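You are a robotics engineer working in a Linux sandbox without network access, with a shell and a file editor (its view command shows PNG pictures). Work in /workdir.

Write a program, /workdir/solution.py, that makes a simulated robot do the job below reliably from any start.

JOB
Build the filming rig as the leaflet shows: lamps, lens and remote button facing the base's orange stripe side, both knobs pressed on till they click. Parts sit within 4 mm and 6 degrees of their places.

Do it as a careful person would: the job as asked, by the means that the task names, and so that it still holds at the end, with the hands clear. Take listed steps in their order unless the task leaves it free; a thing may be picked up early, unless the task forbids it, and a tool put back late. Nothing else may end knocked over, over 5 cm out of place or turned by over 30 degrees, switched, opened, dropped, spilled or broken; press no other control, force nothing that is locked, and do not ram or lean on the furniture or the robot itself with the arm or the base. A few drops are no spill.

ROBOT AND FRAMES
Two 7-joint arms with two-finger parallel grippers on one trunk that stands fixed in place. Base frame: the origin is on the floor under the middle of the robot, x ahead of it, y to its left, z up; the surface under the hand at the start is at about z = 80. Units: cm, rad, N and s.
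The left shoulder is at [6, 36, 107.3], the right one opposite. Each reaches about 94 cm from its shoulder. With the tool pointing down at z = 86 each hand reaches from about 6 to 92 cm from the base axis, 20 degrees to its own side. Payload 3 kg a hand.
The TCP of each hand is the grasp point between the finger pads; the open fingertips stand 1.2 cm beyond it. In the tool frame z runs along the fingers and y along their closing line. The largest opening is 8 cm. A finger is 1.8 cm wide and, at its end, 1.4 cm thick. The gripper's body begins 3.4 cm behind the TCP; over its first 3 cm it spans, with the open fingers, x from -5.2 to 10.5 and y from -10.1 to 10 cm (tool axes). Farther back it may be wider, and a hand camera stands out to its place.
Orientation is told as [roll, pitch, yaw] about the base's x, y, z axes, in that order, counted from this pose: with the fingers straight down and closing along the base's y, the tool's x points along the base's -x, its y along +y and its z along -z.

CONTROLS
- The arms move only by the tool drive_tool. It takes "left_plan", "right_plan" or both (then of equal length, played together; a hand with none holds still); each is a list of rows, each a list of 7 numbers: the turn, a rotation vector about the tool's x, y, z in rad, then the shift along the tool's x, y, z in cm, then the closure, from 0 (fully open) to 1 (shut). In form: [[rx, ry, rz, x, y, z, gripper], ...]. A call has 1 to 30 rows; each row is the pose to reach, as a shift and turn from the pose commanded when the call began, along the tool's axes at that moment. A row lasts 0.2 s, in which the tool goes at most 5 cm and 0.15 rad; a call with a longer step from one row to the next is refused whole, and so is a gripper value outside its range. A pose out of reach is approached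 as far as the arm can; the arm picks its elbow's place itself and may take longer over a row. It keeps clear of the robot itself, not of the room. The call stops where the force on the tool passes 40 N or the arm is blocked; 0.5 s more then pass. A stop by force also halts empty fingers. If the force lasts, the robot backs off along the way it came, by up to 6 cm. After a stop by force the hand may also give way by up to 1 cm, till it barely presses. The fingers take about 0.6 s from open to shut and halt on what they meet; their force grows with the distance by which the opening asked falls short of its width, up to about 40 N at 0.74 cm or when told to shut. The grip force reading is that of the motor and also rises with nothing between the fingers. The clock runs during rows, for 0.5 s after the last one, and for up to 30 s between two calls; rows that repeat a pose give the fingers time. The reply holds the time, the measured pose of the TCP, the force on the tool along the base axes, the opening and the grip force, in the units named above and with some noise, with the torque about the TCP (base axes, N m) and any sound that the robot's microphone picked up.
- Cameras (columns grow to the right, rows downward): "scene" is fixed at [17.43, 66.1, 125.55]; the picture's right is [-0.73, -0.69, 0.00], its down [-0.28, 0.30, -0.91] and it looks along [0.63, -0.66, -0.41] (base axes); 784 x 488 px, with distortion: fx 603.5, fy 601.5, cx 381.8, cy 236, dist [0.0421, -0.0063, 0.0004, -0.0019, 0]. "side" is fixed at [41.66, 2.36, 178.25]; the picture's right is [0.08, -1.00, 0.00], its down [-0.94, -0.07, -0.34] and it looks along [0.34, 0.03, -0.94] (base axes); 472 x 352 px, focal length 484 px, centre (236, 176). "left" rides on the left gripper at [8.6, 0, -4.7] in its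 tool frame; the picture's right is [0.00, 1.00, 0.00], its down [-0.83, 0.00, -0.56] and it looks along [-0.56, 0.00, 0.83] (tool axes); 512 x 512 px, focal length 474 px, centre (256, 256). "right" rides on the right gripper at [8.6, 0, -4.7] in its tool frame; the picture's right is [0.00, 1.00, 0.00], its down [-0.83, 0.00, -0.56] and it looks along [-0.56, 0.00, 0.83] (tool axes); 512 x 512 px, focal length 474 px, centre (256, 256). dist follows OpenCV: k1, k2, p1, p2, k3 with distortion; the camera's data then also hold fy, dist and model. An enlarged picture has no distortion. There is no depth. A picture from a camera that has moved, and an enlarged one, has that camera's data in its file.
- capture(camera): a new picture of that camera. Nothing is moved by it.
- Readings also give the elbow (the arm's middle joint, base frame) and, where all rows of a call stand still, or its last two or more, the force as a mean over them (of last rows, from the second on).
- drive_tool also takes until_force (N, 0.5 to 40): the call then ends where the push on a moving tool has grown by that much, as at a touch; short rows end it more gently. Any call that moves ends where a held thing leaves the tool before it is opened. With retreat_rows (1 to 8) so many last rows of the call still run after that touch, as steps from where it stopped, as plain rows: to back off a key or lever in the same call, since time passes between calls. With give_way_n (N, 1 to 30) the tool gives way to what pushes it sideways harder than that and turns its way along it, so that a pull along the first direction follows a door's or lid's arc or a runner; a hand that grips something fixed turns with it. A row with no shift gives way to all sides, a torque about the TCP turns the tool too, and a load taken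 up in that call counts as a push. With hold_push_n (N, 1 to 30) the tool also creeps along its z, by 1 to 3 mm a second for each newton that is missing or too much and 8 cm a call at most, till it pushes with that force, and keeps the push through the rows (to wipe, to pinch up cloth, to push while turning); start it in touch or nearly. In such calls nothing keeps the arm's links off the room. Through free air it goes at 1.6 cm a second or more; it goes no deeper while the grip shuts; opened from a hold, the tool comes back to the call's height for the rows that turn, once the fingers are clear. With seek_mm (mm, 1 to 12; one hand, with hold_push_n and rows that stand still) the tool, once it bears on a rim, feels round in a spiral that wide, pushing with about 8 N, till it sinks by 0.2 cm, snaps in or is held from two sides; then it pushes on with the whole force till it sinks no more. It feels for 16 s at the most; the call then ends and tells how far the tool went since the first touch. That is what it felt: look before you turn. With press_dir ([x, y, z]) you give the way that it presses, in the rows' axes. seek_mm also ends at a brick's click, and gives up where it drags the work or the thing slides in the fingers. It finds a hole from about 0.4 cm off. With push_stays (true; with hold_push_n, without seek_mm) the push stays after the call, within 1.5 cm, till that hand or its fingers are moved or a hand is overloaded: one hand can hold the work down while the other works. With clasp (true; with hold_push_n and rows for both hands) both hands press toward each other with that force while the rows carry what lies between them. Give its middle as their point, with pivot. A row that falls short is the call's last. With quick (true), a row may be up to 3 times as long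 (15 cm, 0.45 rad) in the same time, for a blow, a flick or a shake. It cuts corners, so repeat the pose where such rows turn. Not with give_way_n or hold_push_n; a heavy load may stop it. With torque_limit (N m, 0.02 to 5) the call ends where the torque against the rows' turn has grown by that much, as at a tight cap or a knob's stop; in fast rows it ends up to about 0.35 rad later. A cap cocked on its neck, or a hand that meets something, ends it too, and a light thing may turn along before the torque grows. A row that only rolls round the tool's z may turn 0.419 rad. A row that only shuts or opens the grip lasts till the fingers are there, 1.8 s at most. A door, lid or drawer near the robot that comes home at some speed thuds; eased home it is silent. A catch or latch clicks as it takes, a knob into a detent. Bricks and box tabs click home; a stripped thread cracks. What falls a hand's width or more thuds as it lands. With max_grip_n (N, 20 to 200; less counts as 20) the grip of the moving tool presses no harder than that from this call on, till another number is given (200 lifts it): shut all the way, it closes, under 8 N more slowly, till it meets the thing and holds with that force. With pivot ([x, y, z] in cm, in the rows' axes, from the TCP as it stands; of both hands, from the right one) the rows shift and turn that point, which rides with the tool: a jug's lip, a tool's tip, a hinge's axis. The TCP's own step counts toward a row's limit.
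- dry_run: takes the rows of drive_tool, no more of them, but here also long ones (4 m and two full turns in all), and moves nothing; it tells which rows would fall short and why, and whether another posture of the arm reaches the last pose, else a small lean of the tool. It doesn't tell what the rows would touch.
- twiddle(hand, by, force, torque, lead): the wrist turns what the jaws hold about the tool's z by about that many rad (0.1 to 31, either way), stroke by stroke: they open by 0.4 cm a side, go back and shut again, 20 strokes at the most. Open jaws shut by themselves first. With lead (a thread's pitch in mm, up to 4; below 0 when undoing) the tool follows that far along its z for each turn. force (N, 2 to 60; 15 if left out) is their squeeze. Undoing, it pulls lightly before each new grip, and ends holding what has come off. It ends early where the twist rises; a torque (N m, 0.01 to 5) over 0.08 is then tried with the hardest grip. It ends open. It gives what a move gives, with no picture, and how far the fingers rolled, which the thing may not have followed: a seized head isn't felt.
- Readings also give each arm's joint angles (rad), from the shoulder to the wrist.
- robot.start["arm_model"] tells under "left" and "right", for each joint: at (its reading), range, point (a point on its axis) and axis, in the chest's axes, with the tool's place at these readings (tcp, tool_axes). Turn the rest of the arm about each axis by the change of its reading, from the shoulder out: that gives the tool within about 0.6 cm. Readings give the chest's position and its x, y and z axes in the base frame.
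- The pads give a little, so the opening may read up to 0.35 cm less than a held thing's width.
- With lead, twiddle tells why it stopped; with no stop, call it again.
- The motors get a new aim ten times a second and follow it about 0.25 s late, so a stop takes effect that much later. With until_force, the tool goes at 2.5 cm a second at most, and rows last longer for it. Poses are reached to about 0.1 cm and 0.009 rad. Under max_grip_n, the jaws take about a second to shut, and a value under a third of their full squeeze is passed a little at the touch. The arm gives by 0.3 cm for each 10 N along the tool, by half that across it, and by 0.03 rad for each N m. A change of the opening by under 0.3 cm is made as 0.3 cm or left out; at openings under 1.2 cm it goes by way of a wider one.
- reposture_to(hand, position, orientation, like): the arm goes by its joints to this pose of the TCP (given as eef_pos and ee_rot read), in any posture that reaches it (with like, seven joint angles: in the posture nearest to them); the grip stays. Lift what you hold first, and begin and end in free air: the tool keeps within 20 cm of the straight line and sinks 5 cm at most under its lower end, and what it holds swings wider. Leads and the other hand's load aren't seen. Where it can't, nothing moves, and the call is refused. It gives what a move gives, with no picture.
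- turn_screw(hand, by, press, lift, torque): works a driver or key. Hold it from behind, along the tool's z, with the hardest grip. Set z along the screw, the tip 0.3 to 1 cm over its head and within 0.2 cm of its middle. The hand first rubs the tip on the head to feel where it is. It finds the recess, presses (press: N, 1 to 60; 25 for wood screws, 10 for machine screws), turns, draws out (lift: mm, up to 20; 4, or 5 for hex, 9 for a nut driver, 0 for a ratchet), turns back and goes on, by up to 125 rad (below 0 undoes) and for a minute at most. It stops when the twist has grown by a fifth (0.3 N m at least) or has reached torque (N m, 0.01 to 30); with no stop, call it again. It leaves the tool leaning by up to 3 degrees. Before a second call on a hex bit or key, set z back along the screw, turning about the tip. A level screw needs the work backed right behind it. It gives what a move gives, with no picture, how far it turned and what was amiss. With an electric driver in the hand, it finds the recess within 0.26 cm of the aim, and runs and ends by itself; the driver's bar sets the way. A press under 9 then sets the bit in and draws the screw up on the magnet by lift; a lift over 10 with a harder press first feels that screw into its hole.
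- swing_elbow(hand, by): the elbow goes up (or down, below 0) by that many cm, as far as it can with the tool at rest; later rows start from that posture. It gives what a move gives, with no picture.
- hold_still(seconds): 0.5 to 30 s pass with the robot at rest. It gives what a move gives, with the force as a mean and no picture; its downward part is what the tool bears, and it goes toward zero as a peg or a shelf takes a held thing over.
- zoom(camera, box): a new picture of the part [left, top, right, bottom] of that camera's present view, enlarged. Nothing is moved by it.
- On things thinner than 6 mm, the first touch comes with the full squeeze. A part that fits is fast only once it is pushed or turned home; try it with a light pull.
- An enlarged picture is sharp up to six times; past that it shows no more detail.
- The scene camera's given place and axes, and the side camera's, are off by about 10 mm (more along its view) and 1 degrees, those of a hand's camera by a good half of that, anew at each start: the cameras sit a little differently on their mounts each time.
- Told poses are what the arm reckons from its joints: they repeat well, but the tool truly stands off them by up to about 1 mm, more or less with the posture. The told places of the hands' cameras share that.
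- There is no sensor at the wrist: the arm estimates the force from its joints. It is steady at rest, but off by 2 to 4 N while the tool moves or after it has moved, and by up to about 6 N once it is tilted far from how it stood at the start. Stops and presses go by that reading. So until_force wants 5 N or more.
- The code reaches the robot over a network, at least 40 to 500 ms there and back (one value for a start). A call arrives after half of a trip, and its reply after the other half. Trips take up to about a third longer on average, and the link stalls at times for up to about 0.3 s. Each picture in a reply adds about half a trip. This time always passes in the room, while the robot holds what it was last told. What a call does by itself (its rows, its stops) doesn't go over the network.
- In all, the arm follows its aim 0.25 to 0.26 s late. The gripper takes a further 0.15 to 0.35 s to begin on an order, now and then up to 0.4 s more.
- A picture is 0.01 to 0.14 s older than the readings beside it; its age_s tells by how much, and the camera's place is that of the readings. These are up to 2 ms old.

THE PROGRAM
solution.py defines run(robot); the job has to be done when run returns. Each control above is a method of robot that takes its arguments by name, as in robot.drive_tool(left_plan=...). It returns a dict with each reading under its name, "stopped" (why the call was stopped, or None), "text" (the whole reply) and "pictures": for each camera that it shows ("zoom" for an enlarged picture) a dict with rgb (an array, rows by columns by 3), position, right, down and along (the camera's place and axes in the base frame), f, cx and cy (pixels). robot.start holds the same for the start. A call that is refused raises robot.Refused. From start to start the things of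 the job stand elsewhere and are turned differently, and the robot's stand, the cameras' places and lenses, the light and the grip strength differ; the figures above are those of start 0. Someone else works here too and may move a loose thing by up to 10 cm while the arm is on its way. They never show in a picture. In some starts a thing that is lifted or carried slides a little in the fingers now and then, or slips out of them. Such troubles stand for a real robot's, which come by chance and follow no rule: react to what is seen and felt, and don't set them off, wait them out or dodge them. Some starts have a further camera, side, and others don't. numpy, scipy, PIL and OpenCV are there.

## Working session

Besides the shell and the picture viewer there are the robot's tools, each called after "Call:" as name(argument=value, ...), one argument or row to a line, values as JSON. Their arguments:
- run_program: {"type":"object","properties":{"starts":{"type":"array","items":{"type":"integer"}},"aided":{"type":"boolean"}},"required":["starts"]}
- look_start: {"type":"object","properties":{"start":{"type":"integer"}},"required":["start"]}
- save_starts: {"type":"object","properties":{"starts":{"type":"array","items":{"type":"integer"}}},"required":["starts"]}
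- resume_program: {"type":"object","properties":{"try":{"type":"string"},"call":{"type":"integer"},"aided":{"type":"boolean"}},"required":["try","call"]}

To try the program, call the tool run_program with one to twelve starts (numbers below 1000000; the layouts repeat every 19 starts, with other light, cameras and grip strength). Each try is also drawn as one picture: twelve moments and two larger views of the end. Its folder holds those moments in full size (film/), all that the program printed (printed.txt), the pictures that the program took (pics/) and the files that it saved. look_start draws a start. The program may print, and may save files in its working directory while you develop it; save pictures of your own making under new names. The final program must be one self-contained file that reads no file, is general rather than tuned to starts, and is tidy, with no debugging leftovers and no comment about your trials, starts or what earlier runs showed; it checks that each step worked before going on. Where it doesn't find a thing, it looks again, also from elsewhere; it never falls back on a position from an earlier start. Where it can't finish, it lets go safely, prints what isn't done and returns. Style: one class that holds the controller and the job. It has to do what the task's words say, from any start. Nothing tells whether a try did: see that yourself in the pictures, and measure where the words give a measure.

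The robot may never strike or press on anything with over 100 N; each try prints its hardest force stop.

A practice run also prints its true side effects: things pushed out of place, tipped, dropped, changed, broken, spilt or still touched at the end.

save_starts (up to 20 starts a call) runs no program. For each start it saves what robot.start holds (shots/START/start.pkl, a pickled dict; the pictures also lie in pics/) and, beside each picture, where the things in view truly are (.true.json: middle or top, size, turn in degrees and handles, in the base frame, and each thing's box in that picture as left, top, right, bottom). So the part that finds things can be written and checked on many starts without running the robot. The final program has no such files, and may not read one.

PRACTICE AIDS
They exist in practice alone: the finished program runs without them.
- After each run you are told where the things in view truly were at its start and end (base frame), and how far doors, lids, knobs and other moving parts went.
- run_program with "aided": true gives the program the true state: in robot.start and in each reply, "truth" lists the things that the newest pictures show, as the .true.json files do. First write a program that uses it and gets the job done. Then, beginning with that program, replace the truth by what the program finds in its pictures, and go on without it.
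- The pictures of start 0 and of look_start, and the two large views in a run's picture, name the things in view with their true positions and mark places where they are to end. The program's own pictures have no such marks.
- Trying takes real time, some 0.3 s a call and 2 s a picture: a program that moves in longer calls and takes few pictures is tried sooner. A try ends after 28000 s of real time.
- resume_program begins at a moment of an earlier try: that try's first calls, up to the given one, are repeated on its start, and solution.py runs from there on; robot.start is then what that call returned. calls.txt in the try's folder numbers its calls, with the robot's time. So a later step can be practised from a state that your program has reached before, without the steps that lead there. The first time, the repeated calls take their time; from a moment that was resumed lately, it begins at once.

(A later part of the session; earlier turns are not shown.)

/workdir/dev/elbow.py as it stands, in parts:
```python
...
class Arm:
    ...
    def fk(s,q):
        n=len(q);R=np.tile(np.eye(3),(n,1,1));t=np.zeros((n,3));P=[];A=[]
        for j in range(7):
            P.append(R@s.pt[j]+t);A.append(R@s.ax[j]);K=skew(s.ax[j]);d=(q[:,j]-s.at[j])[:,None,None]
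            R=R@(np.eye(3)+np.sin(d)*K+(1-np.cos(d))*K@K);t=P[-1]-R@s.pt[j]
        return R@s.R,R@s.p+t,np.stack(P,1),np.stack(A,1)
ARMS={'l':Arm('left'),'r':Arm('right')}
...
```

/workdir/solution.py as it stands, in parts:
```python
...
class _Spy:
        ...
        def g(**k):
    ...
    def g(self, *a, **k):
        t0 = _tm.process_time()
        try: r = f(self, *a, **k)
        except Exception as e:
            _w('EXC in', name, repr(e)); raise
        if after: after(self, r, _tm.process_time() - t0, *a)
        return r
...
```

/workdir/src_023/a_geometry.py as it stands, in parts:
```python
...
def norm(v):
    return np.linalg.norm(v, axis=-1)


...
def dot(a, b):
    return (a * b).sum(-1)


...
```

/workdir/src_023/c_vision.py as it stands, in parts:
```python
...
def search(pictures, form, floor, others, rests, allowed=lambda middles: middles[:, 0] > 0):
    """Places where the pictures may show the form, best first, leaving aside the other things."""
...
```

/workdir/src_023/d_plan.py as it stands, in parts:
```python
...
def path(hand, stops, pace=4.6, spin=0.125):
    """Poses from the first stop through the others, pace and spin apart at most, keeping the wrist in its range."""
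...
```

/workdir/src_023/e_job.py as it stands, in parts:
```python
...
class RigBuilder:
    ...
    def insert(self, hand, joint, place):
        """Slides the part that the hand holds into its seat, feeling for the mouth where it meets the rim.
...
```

```bash
cd /workdir; grep -E "PLAN|DONE|EXC in adv|FOUND|blocked" runs/023_start144/trace.txt | cut -c1-220
```

```text
[  83.5 c28] PLAN microphone left cost 0.6 w1.8  [0.  0.  5.9] [-1.  0.] -26 5.5 -> [0. 0.] -30 12.1 cpu 0.7
[ 109.7 c42] DONE microphone [-0.04  0.01  0.02] [-0.2 -0.1 -0. ] abs [69.64 10.61 85.78] [-0.  -0.1  0. ]
[ 114.3 c44] PLAN remote right cost 1.1 w3  [0.  0.  4.2] [-1. -1.] -1 20.0 -> [0. 0.] 0 7.8 cpu 0.4
[ 130.7 c53] EXC in advance RuntimeError('the remote slipped out of the fingers')
[ 151.4 c62] FOUND remote [69.62 -0.59 84.85] [-0.6 -0.  -0. ] cpu 2 
[ 151.4 c63] PLAN remote right cost 1.8 w3  [0.  0.  4.2] [-1. -0.] 0 7.8 -> [ 0. -0.] 0 7.8 cpu 0.3
[ 183.7 c81] DONE remote [-0.06 -0.05  0.14] [-0.   0.1  0.2] abs [69.67 -0.55 84.8 ] [-0.   0.   0.3]
[ 183.7 c82] PLAN windshield right cost 0.8 w3.4  [0.  0.  3.3] [ 4. -6.] 36 9.5 -> [ 0. -6.] 0 3.7 cpu 0.3
[ 213.6 c96] DONE windshield [0. 0. 0.] [0. 0. 0.] abs [69.67 10.61 88.77] [-0.1  0.3  0.1]
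[ 219.0 c98] PLAN right post left cost 0.8 w1.58  [0.  0.  9.3] [-0. -7.] 0 25.6 -> [ 0. -7.] 0 2.6 cpu 0.8
[ 242.5 c112] DONE right post [0.   0.02 0.  ] [ 0.3 -0.3 -0.2] abs [74.09 -6.01 87.64] [ 0.3 -0.3 -0. ]
[ 242.5 c113] PLAN short post left cost 1.0 w1.58  [0.  0.  5.9] [ 0. -8.] 4 20.1 -> [-7. -0.] -90 6.9 cpu 0.6
[ 270.2 c127] DONE short post [-0.01  0.01  0.  ] [-0.4 -0.1 -0.4] abs [74.03  5.19 85.61] [-0.3 -0.1 -0.4]
[ 270.2 c128] PLAN left post left cost 0.5 w1.58  [0.  0.  9.3] [ 0. -0.] 3 11.5 -> [ 0. -0.] 0 9.7 cpu 0.4
[ 295.1 c142] DONE left post [-0.   -0.02 -0.01] [ 0.   0.1 -0.1] abs [74.13 15.98 87.63] [ 0.1 -0.  -0.2]
[ 295.1 c143] PLAN cradle left cost 1.1 w6.2  [0.  0.  3.4] [0. 0.] 0 4.6 -> [-0. -0.] 0 5.9 cpu 0.6
[ 324.9 c157] DONE cradle [ 0.1  -0.02 -0.01] [0.1 0.6 0. ] abs [74.18  5.01 89.07] [ 0.1  0.3 -0.3]
[ 330.1 c159] PLAN camera right cost 1.9 w5.38  [0.  0.  3.4] [-0. -7.] 0 18.1 -> [ 0. -7.] 0 2.9 cpu 0.6
[ 355.0 c173] DONE camera [0. 0. 0.] [0. 0. 0.] abs [73.8   4.96 91.89] [ 0.1  0.  -0.4]
[ 361.9 c175] PLAN right lamp left cost 0.9 w5.6  [0. 0. 5.] [ 0. -7.] 0 26.7 -> [ 0. -7.] 0 2.3 cpu 1.4
[ 388.9 c189] DONE right lamp [ 0.02 -0.01  0.03] [-0.3  0.5  0.2] abs [74.76 -6.04 94.44] [0.1 0.1 0. ]
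[ 388.9 c190] PLAN left lamp left cost 0.5 w5.6  [0. 0. 5.] [ 0. -0.] 0 14.3 -> [ 0. -0.] 0 9.1 cpu 0.5
[ 418.8 c204] DONE left lamp [0.   0.   0.02] [-0.2  0.2 -0. ] abs [74.83 15.98 94.44] [ 0.1  0.2 -0.4]
[ 431.1 c206] PLAN right battery right cost 1.6 w3.8  [0.7 0.  4.3] [-0. -0.] 88 34.7 -> [0. 0.] 0 3.0 cpu 8.1
[ 444.9 c213] EXC in advance RuntimeError('the battery slipped out of the fingers')
[ 519.4 c235] FOUND battery [ 52.95 -19.51  81.1 ] [ 30.3 -90.9  34.4] cpu 66 
[ 519.4 c240] PLAN right battery right cost 9.1 w3.8 STATION [62.  5. 80.] [0.7 0.  4.6] [ 9. -7.] 50 37.6 -> [ -0. -78.] 180 21.3 cpu 15.7
[ 565.0 c248] drive r 7  [59.77, -0.33, 88.3] F [0.4, 0.7, 0.8] w 3.76 j [1.7, 1.1, -0.9, 2.2, 0.8, -0.5, -2.2] stopped in row 2 (right hand): the arm was blocked
[ 565.9 c248] EXC in advance RuntimeError('the right hand was stopped on its way')
[ 567.5 c250] PLAN right battery right cost 7.4 w3.8 STATION [62. 16. 80.] [0.7 0.  4.6] [  2. -67.] 160 27.4 -> [ -0. -78.] 180 13.6 cpu 2.7
[ 567.5 c251] drive r 6  [60.56, 4.95, 89.55] F [0.1, -0.4, -0.7] w 3.76 j [1.8, 1.4, -1.1, 2.0, 0.9, -0.2, -2.2] stopped in row 3 (right hand): the arm was blocked
[ 571.7 c251] EXC in advance RuntimeError('the right hand was stopped on its way')
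[ 573.3 c253] PLAN right battery right cost 7.9 w3.8 STATION [51.  5. 80.] [0.7 0.  4.6] [  0. -70.] 167 23.5 -> [-55. -55.] 135 14.2 cpu 2.5
[ 579.7 c256] drive r 2 {'until_force': 10} [51.11, 5.63, 87.22] F [-0.4, -0.3, 0.3] w 3.76 j [2.1, 1.7, -1.3, 1.8, 0.3, 1.0, -1.4] stopped in row 2 (right hand): the arm was blocked
[ 581.6 c257] drive r 12 {'until_force': 6} [51.05, 5.67, 86.24] F [-0.8, 0.3, -0.2] w 3.76 j [2.0, 1.6, -1.3, 1.8, 0.1, 1.0, -1.3] stopped in row 6 (right hand): the arm was blocked
[ 586.2 c261] PLAN right battery right cost 1.7 w3.8  [0.7 0.  4.3] [-0.  0.] 135 19.1 -> [-0.  0.] 0 2.9 cpu 9.4
[ 626.8 c276] DONE right battery [0. 0. 0.] [0. 0. 0.] abs [76.27 -6.24 93.91] [ 0.1  0.2 -0. ]
[ 626.8 c277] PLAN left battery right cost 9.9 w3.8 STATION [62. 16. 80.] [-0.7  0.   4.3] [  7. -15.] 41 37.0 -> [  0. -78.] 180 13.5 cpu 8.7
[ 652.6 c285] drive r 8  [60.31, 12.51, 89.99] F [0.6, 0.6, 0.6] w 3.76 j [1.9, 1.7, -1.3, 1.8, 1.0, 0.1, -2.1] stopped in row 4 (right hand): the arm was blocked
[ 654.0 c285] EXC in advance RuntimeError('the right hand was stopped on its way')
[ 655.6 c287] PLAN left battery right cost 7.2 w3.8 STATION [62.  5. 80.] [-0.7 -0.   4.3] [  0. -72.] 166 18.5 -> [  0. -78.] 180 21.2 cpu 2.7
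[ 655.6 c288] drive r 5  [60.59, 9.91, 90.73] F [-0.1, 1.3, -1.2] w 3.76 j [1.9, 1.6, -1.2, 1.9, 0.8, -0.1, -2.1] stopped in row 3 (right hand): the arm was blocked
[ 659.8 c288] EXC in advance RuntimeError('the right hand was stopped on its way')
[ 661.4 c290] PLAN left battery right cost 9.2 w3.8 STATION [62. 16. 80.] [-0.7 -0.   4.3] [  0. -74.] 171 20.4 -> [  0. -78.] 180 13.5 cpu 2.5
[ 661.4 c291] drive r 4  [60.77, 12.5, 91.35] F [-0.1, -0.3, -0.5] w 3.76 j [1.9, 1.7, -1.3, 1.9, 0.8, 0.0, -2.0] stopped in row 2 (right hand): the arm was blocked
[ 665.4 c291] EXC in advance RuntimeError('the right hand was stopped on its way')
[ 667.0 c293] PLAN left battery right cost 9.2 w3.8 STATION [62.  5. 80.] [-0.7 -0.   4.3] [ -0. -76.] 173 18.4 -> [  0. -78.] 180 21.2 cpu 2.5
[ 667.0 c294] drive r 5  [60.83, 9.2, 91.71] F [0.6, 0.8, 0.6] w 3.76 j [1.9, 1.6, -1.3, 2.0, 0.7, -0.1, -2.0] stopped in row 4 (right hand): the arm was blocked
[ 671.1 c294] EXC in advance RuntimeError('the right hand was stopped on its way')
[ 672.8 c296] PLAN left battery right cost 11.2 w3.8 STATION [62. 16. 80.] [-0.7 -0.   4.3] [  1. -77.] 177 21.0 -> [  0. -78.] 180 13.5 cpu 4.9
[ 672.8 c297] drive r 4  [61.24, 12.1, 91.56] F [-0.7, 1.2, 1.4] w 3.76 j [1.9, 1.7, -1.3, 1.9, 0.6, -0.0, -2.0] stopped in row 3 (right hand): the arm was blocked
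[ 679.1 c297] EXC in advance RuntimeError('the right hand was stopped on its way')
[ 680.7 c299] PLAN left battery right cost 11.2 w3.8 STATION [62.  5. 80.] [-0.7 -0.   4.3] [  1. -78.] 178 18.6 -> [  0. -78.] 180 21.2 cpu 5.2
[ 680.7 c300] drive r 4  [61.1, 9.33, 91.61] F [0.1, 0.9, -0.3] w 3.76 j [1.9, 1.6, -1.3, 2.0, 0.6, -0.1, -2.0] stopped in row 3 (right hand): the arm was blocked
[ 687.3 c300] EXC in advance RuntimeError('the right hand was stopped on its way')
[ 688.9 c302] PLAN left battery right cost 13.2 w3.8 STATION [62. 16. 80.] [-0.7 -0.   4.3] [  1. -78.] 178 20.6 -> [  0. -78.] 180 13.5 cpu 5.1
[ 688.9 c303] drive r 4  [61.18, 12.24, 91.27] F [-0.8, 0.5, 0.6] w 3.76 j [1.9, 1.7, -1.3, 1.9, 0.6, -0.0, -1.9] stopped in row 3 (right hand): the arm was blocked
[ 695.5 c303] EXC in advance RuntimeError('the right hand was stopped on its way')
[ 697.1 c305] PLAN left battery right cost 13.2 w3.8 STATION [62.  5. 80.] [-0.7 -0.   4.3] [ -0. -78.] 178 18.3 -> [  0. -78.] 180 21.2 cpu 5.1
[ 703.7 c306] EXC in advance RuntimeError('the right hand was stopped on its way')
[ 705.3 c308] PLAN left battery right cost 15.2 w3.8 STATION [62. 16. 80.] [-0.7 -0.   4.3] [ -0. -78.] 179 20.1 -> [  0. -78.] 180 13.5 cpu 5.4
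[ 705.3 c309] drive r 4  [61.31, 12.57, 91.06] F [-0.5, 1.3, 1.1] w 3.76 j [1.9, 1.7, -1.3, 1.9, 0.5, 0.0, -1.9] stopped in row 3 (right hand): the arm was blocked
[ 712.2 c309] EXC in advance RuntimeError('the right hand was stopped on its way')
[ 713.8 c311] PLAN left battery right cost 15.2 w3.8 STATION [62.  5. 80.] [-0.7 -0.   4.3] [ -1. -78.] 179 17.9 -> [  0. -78.] 180 21.2 cpu 5.4
[ 713.8 c312] drive r 5  [61.13, 9.84, 91.41] F [0.6, -0.1, 0.1] w 3.76 j [1.9, 1.6, -1.3, 2.0, 0.5, -0.1, -1.9] stopped in row 3 (right hand): the arm was blocked
[ 720.8 c312] EXC in advance RuntimeError('the right hand was stopped on its way')
[ 722.4 c314] PLAN left battery right cost 17.0 w3.8  [-0.7 -0.   4.3] [  1. -78.] 179 20.1 -> [ -1. -78.] 179 6.1 cpu 5.1
[ 803.3 c335] EXC in advance RuntimeError('the battery does not go into its seat')
[ 805.0 c337] PLAN left battery right cost 8.8 w3.8 STATION [51.  5. 80.] [-0.72  -0.009  4.325] [ -1. -76.] 179 6.2 -> [-54. -54.] 135 14.4 cpu 2.5
[ 877.5 c361] FOUND battery [51.59  3.77 80.78] [103.4 -39.1 103.4] cpu 54 
[ 910.4 c363] PLAN left battery right cost 8.4 w3.8 STATION [51.  5. 80.] [-0.7  0.   4.3] [16. 18.] 139 17.7 -> [-47. -47.] 135 15.6 cpu 8.8
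[ 920.4 c368] EXC in advance RuntimeError('the fingers do not get round the battery')
[ 954.4 c376] PLAN left battery left cost 9.7 w3.8 STATION [51.  5. 80.] [0.7 0.  4.3] [16. 18.] -221 14.3 -> [66. -0.] -90 9.2 cpu 8.4
[ 966.7 c381] EXC in advance RuntimeError('the fingers do not get round the battery')
[1017.7 c390] PLAN left battery right cost 10.3 w3.8 STATION [51.  5. 80.] [0.7 0.  4.3] [16. 18.] 139 17.5 -> [-47. -47.] 135 15.6 cpu 27.4
[1028.5 c395] EXC in advance RuntimeError('the fingers do not get round the battery')
[1078.8 c404] PLAN left battery left cost 11.7 w3.8 STATION [51.  5. 80.] [-0.7  0.   4.3] [16. 18.] -221 14.3 -> [66. -0.] -90 9.2 cpu 29.6
[1091.1 c409] EXC in advance RuntimeError('the fingers do not get round the battery')
[1140.4 c418] PLAN left battery right cost 12.4 w3.8 STATION [51.  5. 80.] [0.7 0.  4.3] [16. 18.] 139 17.5 -> [-47. -47.] 135 15.6 cpu 29.2
[1150.2 c423] EXC in advance RuntimeError('the fingers do not get round the battery')
[1198.1 c431] PLAN left battery left cost 13.7 w3.8 STATION [51.  5. 80.] [-0.7  0.   4.3] [16. 18.] -221 14.3 -> [66. -0.] -90 9.2 cpu 27.6
[1227.1 c447] PLAN left battery left cost 1.3 w3.8  [0.7 0.  4.3] [-0. -0.] -90 25.3 -> [0. 0.] 0 6.4 cpu 0.7
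[1266.3 c465] DONE left battery [-0.02 -0.    0.  ] [-0.   0.2  0.1] abs [76.53 15.95 93.83] [0.1 3.  0.2]
[1282.9 c468] PLAN orange filter right cost 6.3 w0.3  [0.  0.8 7.9] [34.  2.] 90 8.5 -> [34.  2.] 89 1.5 cpu 1.6
[1336.9 c493] DONE orange filter [-0.02  0.   -0.02] [-0.5  0.9 -0.7] abs [72.93 15.93 95.33] [-0.4  4.3 -0.9]
[1336.9 c494] PLAN blue filter right cost 2.3 w0.3  [0.  0.  7.9] [0. 4.] 90 11.5 -> [-0.  4.] 90 4.5 cpu 0.8
[1435.7 c531] DONE blue filter [ 0.03 -0.02  0.04] [0.9 0.3 0.9] abs [72.72 -5.99 95.33] [0.6 2.3 0.9]
[1452.9 c534] PLAN right knob left cost 2.4 w1.8  [0.  0.  1.7] [  2. -15.] 8 28.6 -> [ -0. -13.] 0 3.5 cpu 2.0
[1479.6 c549] DONE right knob [0. 0. 0.] [0. 0. 0.] abs [74.44 -5.99 97.9 ] [-0.   2.1  0.2]
[1479.6 c550] PLAN left knob left cost 1.4 w1.8  [0.  0.  1.7] [0. 0.] -5 18.0 -> [-0.  3.] 0 6.6 cpu 0.8
[1509.0 c565] DONE left knob [0. 0. 0.] [ 0.  0. -0.] abs [74.81 15.97 97.91] [0.1 3.6 0.1]
```

```bash
cd /workdir; cat > dev/elbowfit.py <<'E'
import sys,glob,re; sys.path.insert(0,'/workdir/dev')
from elbow import *
rows=[]
for f in sorted(glob.glob('runs/0[12]*/trace.txt')):
    if f<'runs/016': continue
    for l in open(f):
        m=re.search(r' drive ([lr]) .* j \[(.*?)\]',l)
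        if m: rows.append((f[5:-10]+l[8:14],m.group(1),[float(x) for x in m.group(2).split(',')],'blocked' in l))
unit=lambda v:v/np.linalg.norm(v,axis=-1,keepdims=True); dot=lambda a,b:(a*b).sum(-1,keepdims=True)
D={}
for h,side in (('l',1),('r',-1)):
    r=[x for x in rows if x[1]==h]; q=np.array([x[2] for x in r]); R,p,P,A=ARMS[h].fk(q)
    D[h]=(r,q,R[:,:,2],p,P[:,3],np.array([6,36*side,107.3]))
    print(h,np.linalg.norm(P[0,3]-P[0,1]),np.linalg.norm(P[0,5]-P[0,3]),ARMS[h].lim.T)
def pred(a,p,sh,k,off):
    w=p-20.7*a-sh; w=w-off*unit(w-dot(w,a)*a); u=unit(w); span=np.linalg.norm(w,axis=-1,keepdims=True)
    pull=k*np.array([0,0,1])-a; out=unit(pull-dot(pull,u)*u)
    al=np.clip((span**2+32.7**2-39.3**2)/(2*span),-32.6,32.6)
    return sh+al*u+np.sqrt(32.7**2-al**2)*out
for off in (0,8.8):
  for k in (0,.1,.2,.35,.5,1):
    e=[];
    for h,(r,q,a,p,el,sh) in D.items():
        m=(a[:,2]>-0.8); e+=list(np.linalg.norm(pred(a,p,sh,k,off)-el,axis=1)[m])
    print(off,k,len(e),np.percentile(e,[50,75,90,97]).round(1))
k=float(sys.argv[1]); off=float(sys.argv[2])
for h,(r,q,a,p,el,sh) in D.items():
    pe=pred(a,p,sh,k,off); g=np.hypot(pe[:,0],pe[:,1]); ga=np.hypot(el[:,0],el[:,1]); last=''
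    for i in np.nonzero((g<19)|(ga<13))[0]:
        if last!=(r[i][0][:-3],round(g[i]/3)): print(r[i][0],h,f'pred {g[i]:.0f} true {ga[i]:.0f}',pe[i].round(),el[i].round(),p[i].round(),a[i].round(1),'B'*r[i][3])
        last=(r[i][0][:-3],round(g[i]/3))
E
OMP_NUM_THREADS=1 python3 dev/elbowfit.py 0.2 8.8
```

```text
l 32.66203817852084 39.27260240931329 [[-2.86 -1.73 -2.86  0.1  -2.86 -0.58 -3.65]
 [ 2.86  1.73  2.86  3.04  2.86  3.12  2.08]]
r 32.65452281136747 39.27510534677151 [[-2.86 -1.73 -2.86  0.1  -2.86 -0.58 -3.65]
 [ 2.86  1.73  2.86  3.04  2.86  3.12  2.08]]
0 0 435 [15.8 21.1 25.1 29.1]
0 0.1 435 [15.4 20.3 23.8 29. ]
0 0.2 435 [14.7 19.6 22.7 27.6]
0 0.35 435 [14.  18.2 22.  25.8]
0 0.5 435 [14.  17.3 20.4 26.5]
0 1 435 [14.  16.6 19.4 26.4]
8.8 0 435 [15.6 22.9 26.2 29.9]
8.8 0.1 435 [14.7 21.5 24.7 28.8]
8.8 0.2 435 [13.3 20.7 24.2 27.3]
8.8 0.35 435 [12.9 19.4 22.5 29.2]
8.8 0.5 435 [14.3 17.9 20.8 28.8]
8.8 1 435 [12.9 16.2 22.4 31.8]
018_start17c75] d l pred 17 true 26 [ 16.   6. 116.] [ 23.  12. 121.] [ 65. -10.  90.] [ 0.6  0.6 -0.6] 
018_start17c77] d l pred 17 true 26 [ 16.   5. 113.] [ 24.  11. 118.] [ 64. -10.  83.] [ 0.6  0.5 -0.6] 
018_start17c78] d l pred 17 true 26 [ 16.   5. 113.] [ 24.  11. 118.] [ 64. -10.  83.] [ 0.6  0.5 -0.6] 
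018_start17c79] d l pred 17 true 26 [ 16.   5. 113.] [ 24.  11. 118.] [ 64. -10.  83.] [ 0.6  0.5 -0.6] 
018_start17c80] d l pred 17 true 26 [ 16.   5. 113.] [ 24.  11. 118.] [ 64. -10.  83.] [ 0.6  0.5 -0.6] 
018_start17c161]  l pred 17 true 34 [ 15.   8. 122.] [ 24.  23. 131.] [67. -1. 94.] [ 0.9 -0.  -0.4] 
018_start17c162]  l pred 11 true 31 [ 11.   4. 108.] [ 25.  17. 126.] [67. -5. 89.] [ 1.  -0.  -0.2] 
018_start17c167]  l pred 4 true 27 [  1.   4. 110.] [ 21.  17. 129.] [56. -9. 87.] [ 1.  -0.1 -0.2] 
018_start5c62] d l pred 11 true 34 [  6.  10. 127.] [ 23.  26. 133.] [54.  5. 90.] [ 0.5  0.5 -0.7] 
018_start5c63] d l pred 8 true 32 [  5.   6. 120.] [ 25.  20. 129.] [55.  1. 88.] [ 0.6  0.6 -0.5] 
018_start5c70] d l pred 18 true 35 [ 14.  11. 127.] [ 26.  23. 129.] [56. -3. 92.] [ 0.3  0.5 -0.8] 
018_start5c71] d l pred 16 true 34 [ 14.   8. 122.] [ 28.  19. 124.] [58. -8. 89.] [ 0.4  0.5 -0.7] 
018_start5c73] d l pred 17 true 35 [ 15.   7. 121.] [ 29.  20. 124.] [59. -3. 84.] [ 0.4  0.6 -0.7] 
018_start5c74] d l pred 17 true 36 [ 16.   7. 118.] [ 30.  19. 121.] [56. -2. 78.] [ 0.3  0.6 -0.7] 
018_start5c75] d l pred 17 true 36 [ 16.   7. 118.] [ 30.  19. 121.] [56. -2. 78.] [ 0.3  0.6 -0.7] 
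018_start5c76] d l pred 17 true 35 [ 15.   7. 121.] [ 29.  20. 124.] [59. -3. 84.] [ 0.4  0.6 -0.7] 
018_start8c346]  l pred 26 true 11 [ 12.  23. 137.] [  1.  11. 128.] [47. 17. 88.] [ 0.5 -0.  -0.8] 
018_start8c348]  l pred 24 true 9 [ 13.  20. 135.] [ -1.   9. 125.] [46. 17. 85.] [ 0.5  0.  -0.8] 
018_start8c350]  l pred 24 true 9 [ 13.  20. 135.] [ -1.   9. 125.] [45. 18. 85.] [ 0.6  0.  -0.8] 
020_start10c134]  l pred 10 true 42 [  7.   7. 123.] [ 30.  30. 128.] [53. -8. 88.] [ 0.8 -0.1 -0.6] 
020_start10c136]  l pred 14 true 46 [ 12.   6. 118.] [ 34.  30. 122.] [57. -5. 79.] [ 0.8 -0.  -0.6] 
020_start13c582]  l pred 18 true 27 [ 17.   7. 118.] [ 22.  15. 127.] [ 75. -12. 111.] [ 1.  -0.1 -0. ] 
020_start14c214]  l pred 10 true 31 [  9.   6. 120.] [ 25.  18. 126.] [54.  0. 83.] [ 0.5  0.7 -0.6] 
020_start14c216]  l pred 12 true 32 [ 11.   6. 118.] [ 26.  18. 126.] [58.  5. 84.] [ 0.4  0.7 -0.5] 
020_start14c224]  l pred 17 true 31 [ 14.  10. 125.] [ 24.  20. 129.] [58. -1. 90.] [ 0.3  0.6 -0.8] 
020_start14c225]  l pred 10 true 29 [  9.   6. 120.] [ 24.  16. 126.] [53.  1. 83.] [ 0.4  0.7 -0.6] 
020_start14c227]  l pred 12 true 32 [ 11.   6. 118.] [ 26.  18. 126.] [58.  5. 84.] [ 0.4  0.7 -0.5] 
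020_start14c229]  l pred 9 true 29 [  8.   5. 118.] [ 24.  16. 126.] [54.  0. 84.] [ 0.5  0.7 -0.5] 
020_start14c235]  l pred 19 true 31 [ 15.  11. 126.] [ 24.  20. 129.] [57. -1. 89.] [ 0.2  0.5 -0.8] 
020_start14c236]  l pred 10 true 29 [  9.   6. 120.] [ 24.  16. 126.] [53.  1. 83.] [ 0.4  0.7 -0.6] 
020_start14c238]  l pred 12 true 32 [ 11.   6. 118.] [ 26.  18. 126.] [58.  5. 84.] [ 0.4  0.7 -0.5] 
020_start14c239]  l pred 14 true 32 [ 13.   6. 118.] [ 26.  19. 126.] [61.  8. 83.] [ 0.4  0.7 -0.5] 
020_start14c240]  l pred 9 true 29 [  8.   5. 118.] [ 24.  16. 126.] [54.  0. 84.] [ 0.5  0.7 -0.5] 
020_start14c246]  l pred 16 true 29 [ 13.  10. 126.] [ 23.  18. 129.] [53. -6. 89.] [ 0.3  0.5 -0.8] 
020_start14c247]  l pred 10 true 29 [  9.   6. 120.] [ 24.  16. 126.] [53.  1. 83.] [ 0.4  0.7 -0.6] 
020_start14c249]  l pred 12 true 30 [ 10.   5. 118.] [ 25.  17. 126.] [58.  3. 83.] [ 0.5  0.7 -0.5] 
020_start14c250]  l pred 14 true 32 [ 13.   6. 118.] [ 26.  19. 126.] [61.  8. 83.] [ 0.4  0.7 -0.5] 
020_start14c251]  l pred 10 true 29 [  9.   6. 120.] [ 24.  16. 126.] [53.  1. 83.] [ 0.4  0.7 -0.6] 
020_start14c257]  l pred 19 true 31 [ 14.  13. 129.] [ 23.  21. 131.] [59. -4. 96.] [ 0.4  0.4 -0.8] 
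020_start14c258]  l pred 15 true 31 [ 12.   9. 124.] [ 24.  20. 129.] [57.  2. 87.] [ 0.4  0.6 -0.7] 
020_start14c260]  l pred 14 true 31 [ 12.   8. 124.] [ 24.  20. 129.] [58. -0. 87.] [ 0.5  0.5 -0.7] 
020_start14c264]  l pred 19 true 32 [ 11.  16. 132.] [ 20.  26. 135.] [56.  1. 94.] [ 0.5  0.2 -0.8] 
020_start14c287]  l pred 18 true 31 [  6.  17. 134.] [ 16.  26. 137.] [46.  3. 90.] [ 0.4  0.3 -0.9] 
020_start14c288]  l pred 11 true 29 [  5.  10. 127.] [ 20.  22. 133.] [50.  5. 85.] [ 0.5  0.5 -0.7] 
020_start14c290]  l pred 13 true 32 [ 10.   9. 125.] [ 23.  22. 131.] [51.  9. 80.] [ 0.5  0.5 -0.7] 
020_start14c292]  l pred 10 true 29 [  5.   9. 126.] [ 20.  22. 133.] [51.  5. 86.] [ 0.6  0.5 -0.7] 
020_start14c299]  l pred 11 true 29 [  5.  10. 127.] [ 20.  22. 133.] [50.  5. 85.] [ 0.5  0.5 -0.7] 
020_start14c301]  l pred 12 true 30 [  9.   8. 124.] [ 22.  21. 131.] [52.  9. 80.] [ 0.5  0.5 -0.7] 
021_start42c384]  l pred 16 true 40 [ 14.   9. 124.] [ 29.  27. 129.] [52. 18. 89.] [-0.1  0.9 -0.5] 
021_start42c389]  l pred 13 true 36 [ 11.   7. 122.] [ 28.  22. 127.] [51.  9. 91.] [ 0.   0.9 -0.4] 
021_start45c492]  l pred 13 true 21 [ 12.   6. 118.] [ 18.  11. 124.] [ 64. -25. 108.] [ 1.  -0.  -0.3] 
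021_start45c496]  l pred 14 true 21 [ 13.   5. 114.] [ 19.  10. 122.] [ 69. -17. 100.] [ 1.   0.1 -0.2] 
021_start45c497]  l pred 12 true 20 [ 11.   4. 114.] [ 18.   9. 122.] [ 65. -21.  96.] [ 1.   0.  -0.3] 
021_start45c498]  l pred 9 true 19 [  8.   4. 115.] [ 16.  10. 125.] [ 63. -17.  98.] [ 1.   0.1 -0.3] 
021_start46c242]  l pred 11 true 18 [  8.   7. 123.] [ 14.  12. 128.] [46. 19. 88.] [-0.   0.9 -0.3] 
021_start46c459]  l pred 13 true 32 [ 11.   7. 120.] [ 27.  18. 124.] [47.  4. 87.] [ 0.   0.9 -0.4] 
021_start46c461]  l pred 13 true 32 [ 11.   7. 120.] [ 27.  18. 124.] [47.  4. 87.] [ 0.   0.9 -0.4] 
021_start46c462]  l pred 14 true 33 [ 12.   6. 118.] [ 29.  17. 121.] [45.  5. 82.] [-0.   0.9 -0.4] 
021_start52c97] d l pred 5 true 17 [  1.   5. 117.] [ 12.  11. 127.] [51.  2. 86.] [ 0.6  0.7 -0.4] 
021_start52c99] d l pred 6 true 17 [  2.   6. 118.] [ 12.  11. 127.] [50.  2. 85.] [ 0.6  0.7 -0.4] 
021_start52c100]  l pred 6 true 15 [  3.   5. 117.] [ 13.   9. 124.] [51. -2. 83.] [ 0.6  0.6 -0.5] 
021_start52c270]  l pred 18 true 30 [ 17.   8. 119.] [ 26.  16. 123.] [60. -2. 85.] [ 0.3  0.7 -0.7] 
023_start144c439]  l pred 19 true 28 [ 16.   9. 123.] [ 23.  16. 126.] [53.  2. 92.] [-0.   0.8 -0.6] 
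023_start144c440]  l pred 15 true 26 [ 14.   6. 118.] [ 23.  13. 124.] [52.  5. 90.] [ 0.   0.9 -0.4] 
023_start144c442]  l pred 17 true 26 [ 16.   6. 116.] [ 23.  12. 121.] [53.  4. 88.] [ 0.   0.9 -0.4] 
023_start151c292]  l pred 17 true 20 [ 13.  10. 126.] [ 16.  12. 127.] [43. -2. 83.] [ 0.   0.7 -0.7] 
016_start4c205]  r pred 6 true 4 [  3.  -5. 117.] [ -0.  -4. 113.] [51.  9. 88.] [ 0.7 -0.6 -0.5] 
016_start4c210]  r pred 6 true 4 [  3.  -5. 117.] [ -0.  -4. 113.] [49. 10. 89.] [ 0.6 -0.7 -0.4] 
017_start0c226]  r pred 9 true 30 [  7.  -6. 120.] [ 24. -19. 129.] [58.  4. 90.] [ 0.7 -0.5 -0.5] 
017_start0c230]  r pred 8 true 29 [  7.  -4. 115.] [ 25. -15. 124.] [57.  8. 86.] [ 0.7 -0.6 -0.4] 
017_start0c232]  r pred 6 true 26 [  4.  -4. 115.] [ 22. -13. 124.] [51. 10. 86.] [ 0.6 -0.6 -0.4] 
018_start17c343]  r pred 18 true 37 [ 15. -10. 125.] [ 27. -24. 129.] [61.  4. 86.] [ 0.7 -0.  -0.7] 
018_start5c214]  r pred 13 true 32 [  4. -13. 130.] [ 21. -24. 134.] [47.  4. 94.] [ 0.5 -0.4 -0.8] 
018_start5c215]  r pred 10 true 31 [  7.  -7. 123.] [ 25. -18. 127.] [49. 10. 88.] [ 0.5 -0.5 -0.7] 
018_start5c220]  r pred 9 true 31 [  5.  -7. 123.] [ 25. -18. 127.] [47. 10. 85.] [ 0.6 -0.5 -0.7] 
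019_start5c664]  r pred 15 true 14 [ 14.  -6. 116.] [ 13.  -4. 109.] [ 73.   5. 108.] [ 1. -0. -0.] 
019_start5c669]  r pred 12 true 11 [ 11.  -4. 114.] [ 10.  -4. 107.] [ 69.  11. 106.] [ 1.   0.1 -0. ] 
019_start5c670]  r pred 11 true 11 [ 11.  -4. 113.] [ 10.  -4. 107.] [ 70.   9. 106.] [ 1. -0.  0.] 
019_start5c671]  r pred 15 true 14 [ 14.  -5. 114.] [ 13.  -4. 107.] [ 73.   5. 106.] [ 1. -0. -0.] 
019_start5c676]  r pred 8 true 8 [  8.  -4. 111.] [  7.  -4. 103.] [ 67.   5. 102.] [ 1. -0.  0.] 
019_start5c678]  r pred 4 true 4 [  1.  -4. 110.] [  0.  -4. 103.] [ 59.  11. 101.] [ 1.   0.1 -0. ] 
020_start14c120]  r pred 10 true 26 [  8.  -7. 122.] [ 19. -18. 131.] [53. -2. 83.] [ 0.8 -0.  -0.6] 
020_start14c122]  r pred 13 true 25 [ 11.  -7. 122.] [ 20. -16. 129.] [56.  5. 84.] [ 0.8  0.1 -0.6] 
020_start14c123]  r pred 16 true 28 [ 14.  -7. 119.] [ 23. -16. 127.] [58. -3. 78.] [ 0.8 -0.  -0.6] 
020_start14c360]  r pred 5 true 23 [ -2.  -5. 114.] [ 18. -14. 129.] [51.  0. 92.] [ 0.7 -0.7 -0.2] 
020_start4c100]  r pred 12 true 30 [ 11.  -5. 117.] [ 26. -15. 121.] [55. 12. 87.] [ 0.5 -0.6 -0.6] 
020_start4c103]  r pred 15 true 34 [ 14.  -5. 114.] [ 29. -17. 121.] [62.  2. 83.] [ 0.6 -0.7 -0.5] 
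020_start4c104]  r pred 13 true 31 [ 12.  -5. 115.] [ 27. -15. 121.] [61. 10. 87.] [ 0.6 -0.6 -0.5] 
020_start4c111]  r pred 11 true 30 [ 10.  -5. 116.] [ 26. -15. 121.] [57. 12. 88.] [ 0.6 -0.6 -0.5] 
020_start4c122]  r pred 16 true 35 [ 14.  -6. 119.] [ 30. -19. 121.] [58.  7. 83.] [ 0.4 -0.6 -0.7] 
020_start4c125]  r pred 18 true 38 [ 17.  -7. 118.] [ 31. -21. 121.] [64.  4. 84.] [ 0.5 -0.5 -0.7] 
020_start7c84] d r pred 10 true 32 [  6.  -8. 125.] [ 20. -26. 135.] [ 56. -15.  89.] [ 0.6 -0.5 -0.6] 
020_start7c86] d r pred 10 true 32 [  7.  -7. 122.] [ 22. -24. 133.] [ 55. -16.  84.] [ 0.6 -0.5 -0.6] 
020_start7c87] d r pred 10 true 32 [  7.  -7. 122.] [ 22. -24. 133.] [ 55. -16.  84.] [ 0.6 -0.5 -0.6] 
020_start7c88] d r pred 10 true 32 [  7.  -7. 122.] [ 22. -24. 133.] [ 55. -16.  84.] [ 0.6 -0.5 -0.6] 
020_start7c89] d r pred 9 true 32 [  4.  -7. 123.] [ 20. -26. 135.] [ 52. -20.  87.] [ 0.6 -0.6 -0.5] 
021_start42c81] d r pred 5 true 25 [ -2.  -5. 113.] [ 22. -12. 124.] [47.  8. 87.] [ 0.7 -0.7 -0.3] 
021_start42c83] d r pred 4 true 26 [  0.  -4. 111.] [ 22. -13. 124.] [51.  4. 87.] [ 0.7 -0.7 -0.2] 
021_start42c84] d r pred 4 true 26 [  0.  -4. 111.] [ 22. -13. 124.] [51.  4. 87.] [ 0.7 -0.7 -0.2] 
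021_start42c85] d r pred 4 true 26 [  0.  -4. 111.] [ 22. -13. 124.] [51.  4. 87.] [ 0.7 -0.7 -0.2] 
021_start42c86] d r pred 6 true 22 [ -3.  -5. 110.] [ 20. -10. 121.] [43. 11. 85.] [ 0.7 -0.7 -0.2] 
021_start42c181]  r pred 13 true 30 [  4. -13. 130.] [ 20. -22. 133.] [43.  3. 88.] [ 0.4 -0.5 -0.8] 
021_start42c182]  r pred 10 true 29 [  5.  -9. 125.] [ 22. -18. 129.] [46. 10. 89.] [ 0.5 -0.5 -0.7] 
021_start42c211]  r pred 13 true 31 [  3. -12. 130.] [ 21. -23. 134.] [44.  4. 89.] [ 0.5 -0.4 -0.8] 
021_start42c212]  r pred 10 true 31 [  6.  -8. 124.] [ 25. -18. 127.] [46.  9. 84.] [ 0.5 -0.5 -0.7] 
021_start42c214]  r pred 11 true 32 [  8.  -7. 122.] [ 26. -19. 127.] [50.  5. 83.] [ 0.5 -0.6 -0.7] 
021_start42c215]  r pred 10 true 32 [  8.  -7. 122.] [ 26. -19. 127.] [51.  7. 84.] [ 0.5 -0.5 -0.7] 
021_start42c480]  r pred 13 true 23 [ 11.  -7. 121.] [ 19. -13. 127.] [62. 15. 92.] [ 0.9  0.1 -0.5] 
021_start42c486]  r pred 5 true 17 [  3.  -4. 113.] [ 15.  -9. 124.] [53. 16. 83.] [ 0.9  0.  -0.4] 
021_start42c565]  r pred 5 true 4 [  2.  -5. 116.] [ -0.  -4. 113.] [52.  9. 89.] [ 0.7 -0.6 -0.4] 
021_start42c570]  r pred 6 true 5 [  2.  -5. 118.] [ -0.  -5. 115.] [47.  9. 86.] [ 0.6 -0.6 -0.5] 
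021_start45c109]  r pred 16 true 6 [ 13.  -9. 125.] [ -3.  -5. 103.] [ 55. -11.  86.] [ 0.8  0.  -0.6] 
021_start45c110]  r pred 12 true 6 [ 10.  -7. 121.] [ -3.  -5. 100.] [ 56. -14.  88.] [ 0.9 -0.1 -0.4] 
021_start45c114]  r pred 17 true 5 [ 14. -10. 125.] [  4.  -4. 102.] [65. -3. 94.] [ 0.9  0.  -0.5] 
021_start45c120]  r pred 9 true 6 [  6.  -7. 123.] [ -3.  -5. 104.] [57.  0. 94.] [ 0.9  0.1 -0.4] 
021_start45c122]  r pred 25 true 7 [ 11. -22. 136.] [  2.  -7. 122.] [ 59.   3. 107.] [ 0.6  0.1 -0.8] 
021_start46c124]  r pred 6 true 10 [ -1.  -6. 119.] [  6.  -9. 125.] [46.  6. 89.] [ 0.6 -0.6 -0.4] 
021_start51c110]  r pred 6 true 21 [  5.  -4. 112.] [ 18. -11. 124.] [58.  5. 91.] [ 0.7 -0.7 -0.2] 
021_start51c115]  r pred 4 true 17 [  2.  -4. 111.] [ 16.  -8. 121.] [48. 13. 86.] [ 0.7 -0.7 -0.3] 
023_start142c137]  r pred 14 true 36 [  9. -10. 127.] [ 25. -26. 132.] [56. -3. 89.] [ 0.5 -0.5 -0.7] 
023_start142c139]  r pred 17 true 38 [ 14. -10. 125.] [ 28. -26. 129.] [57. -7. 82.] [ 0.4 -0.5 -0.8] 
023_start142c140]  r pred 16 true 38 [ 13.  -9. 124.] [ 28. -26. 129.] [58. -6. 82.] [ 0.5 -0.5 -0.7] 
023_start142c142]  r pred 17 true 38 [ 14. -10. 125.] [ 28. -26. 129.] [57. -7. 82.] [ 0.4 -0.5 -0.8] 
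023_start144c247]  r pred 9 true 10 [  7.  -5. 118.] [  8.  -5. 117.] [59. -0. 89.] [ 0.9  0.  -0.4] 
023_start144c251]  r pred 9 true 7 [  8.  -4. 116.] [  6.  -3. 109.] [62.  4. 90.] [ 0.9 -0.  -0.3] B
023_start144c254]  r pred 4 true 6 [  1.  -4. 110.] [ -3.  -5. 101.] [51.  5. 85.] [ 0.7 -0.7 -0.2] 
023_start144c259]  r pred 5 true 6 [ -2.  -5. 113.] [ -3.  -5. 110.] [45. 10. 88.] [ 0.7 -0.7 -0.3] 
023_start144c284]  r pred 8 true 4 [  6.  -5. 118.] [  3.  -4. 109.] [58. 11. 90.] [ 0.9  0.1 -0.4] 
023_start144c286]  r pred 7 true 5 [  6.  -4. 114.] [  3.  -4. 104.] [62. 10. 94.] [ 1.  -0.  -0.2] 
023_start144c291]  r pred 7 true 5 [  6.  -4. 111.] [  3.  -4. 101.] [62.  9. 92.] [ 1.  -0.  -0.2] B
023_start144c300]  r pred 6 true 5 [  5.  -4. 112.] [  3.  -4. 104.] [62.  7. 94.] [ 1.  -0.  -0.2] B
023_start144c310]  r pred 7 true 5 [  6.  -4. 112.] [  3.  -4. 104.] [62. 12. 92.] [ 1.  -0.  -0.2] 
023_start144c322]  r pred 19 true 17 [ 18.  -6. 114.] [ 16.  -5. 108.] [ 72.  22. 103.] [ 1.   0.1 -0.2] 
023_start144c338]  r pred 4 true 4 [  1.  -4. 110.] [ -0.  -4. 107.] [53.  3. 86.] [ 0.7 -0.7 -0.2] 
023_start144c340]  r pred 8 true 5 [  4.  -7. 122.] [  0.  -5. 116.] [50.  5. 88.] [ 0.6 -0.6 -0.6] 
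023_start144c341]  r pred 7 true 4 [  4.  -5. 118.] [ -0.  -4. 112.] [48.  3. 81.] [ 0.6 -0.6 -0.5] 
023_start144c345]  r pred 24 true 12 [ 18. -15. 130.] [ 10.  -6. 120.] [ 56.  13. 102.] [ 0.2 -0.2 -1. ] 
023_start148c301]  r pred 18 true 22 [ 17.  -8. 120.] [ 20.  -9. 120.] [44. 32. 86.] [ 0.3  0.  -1. ] 
```

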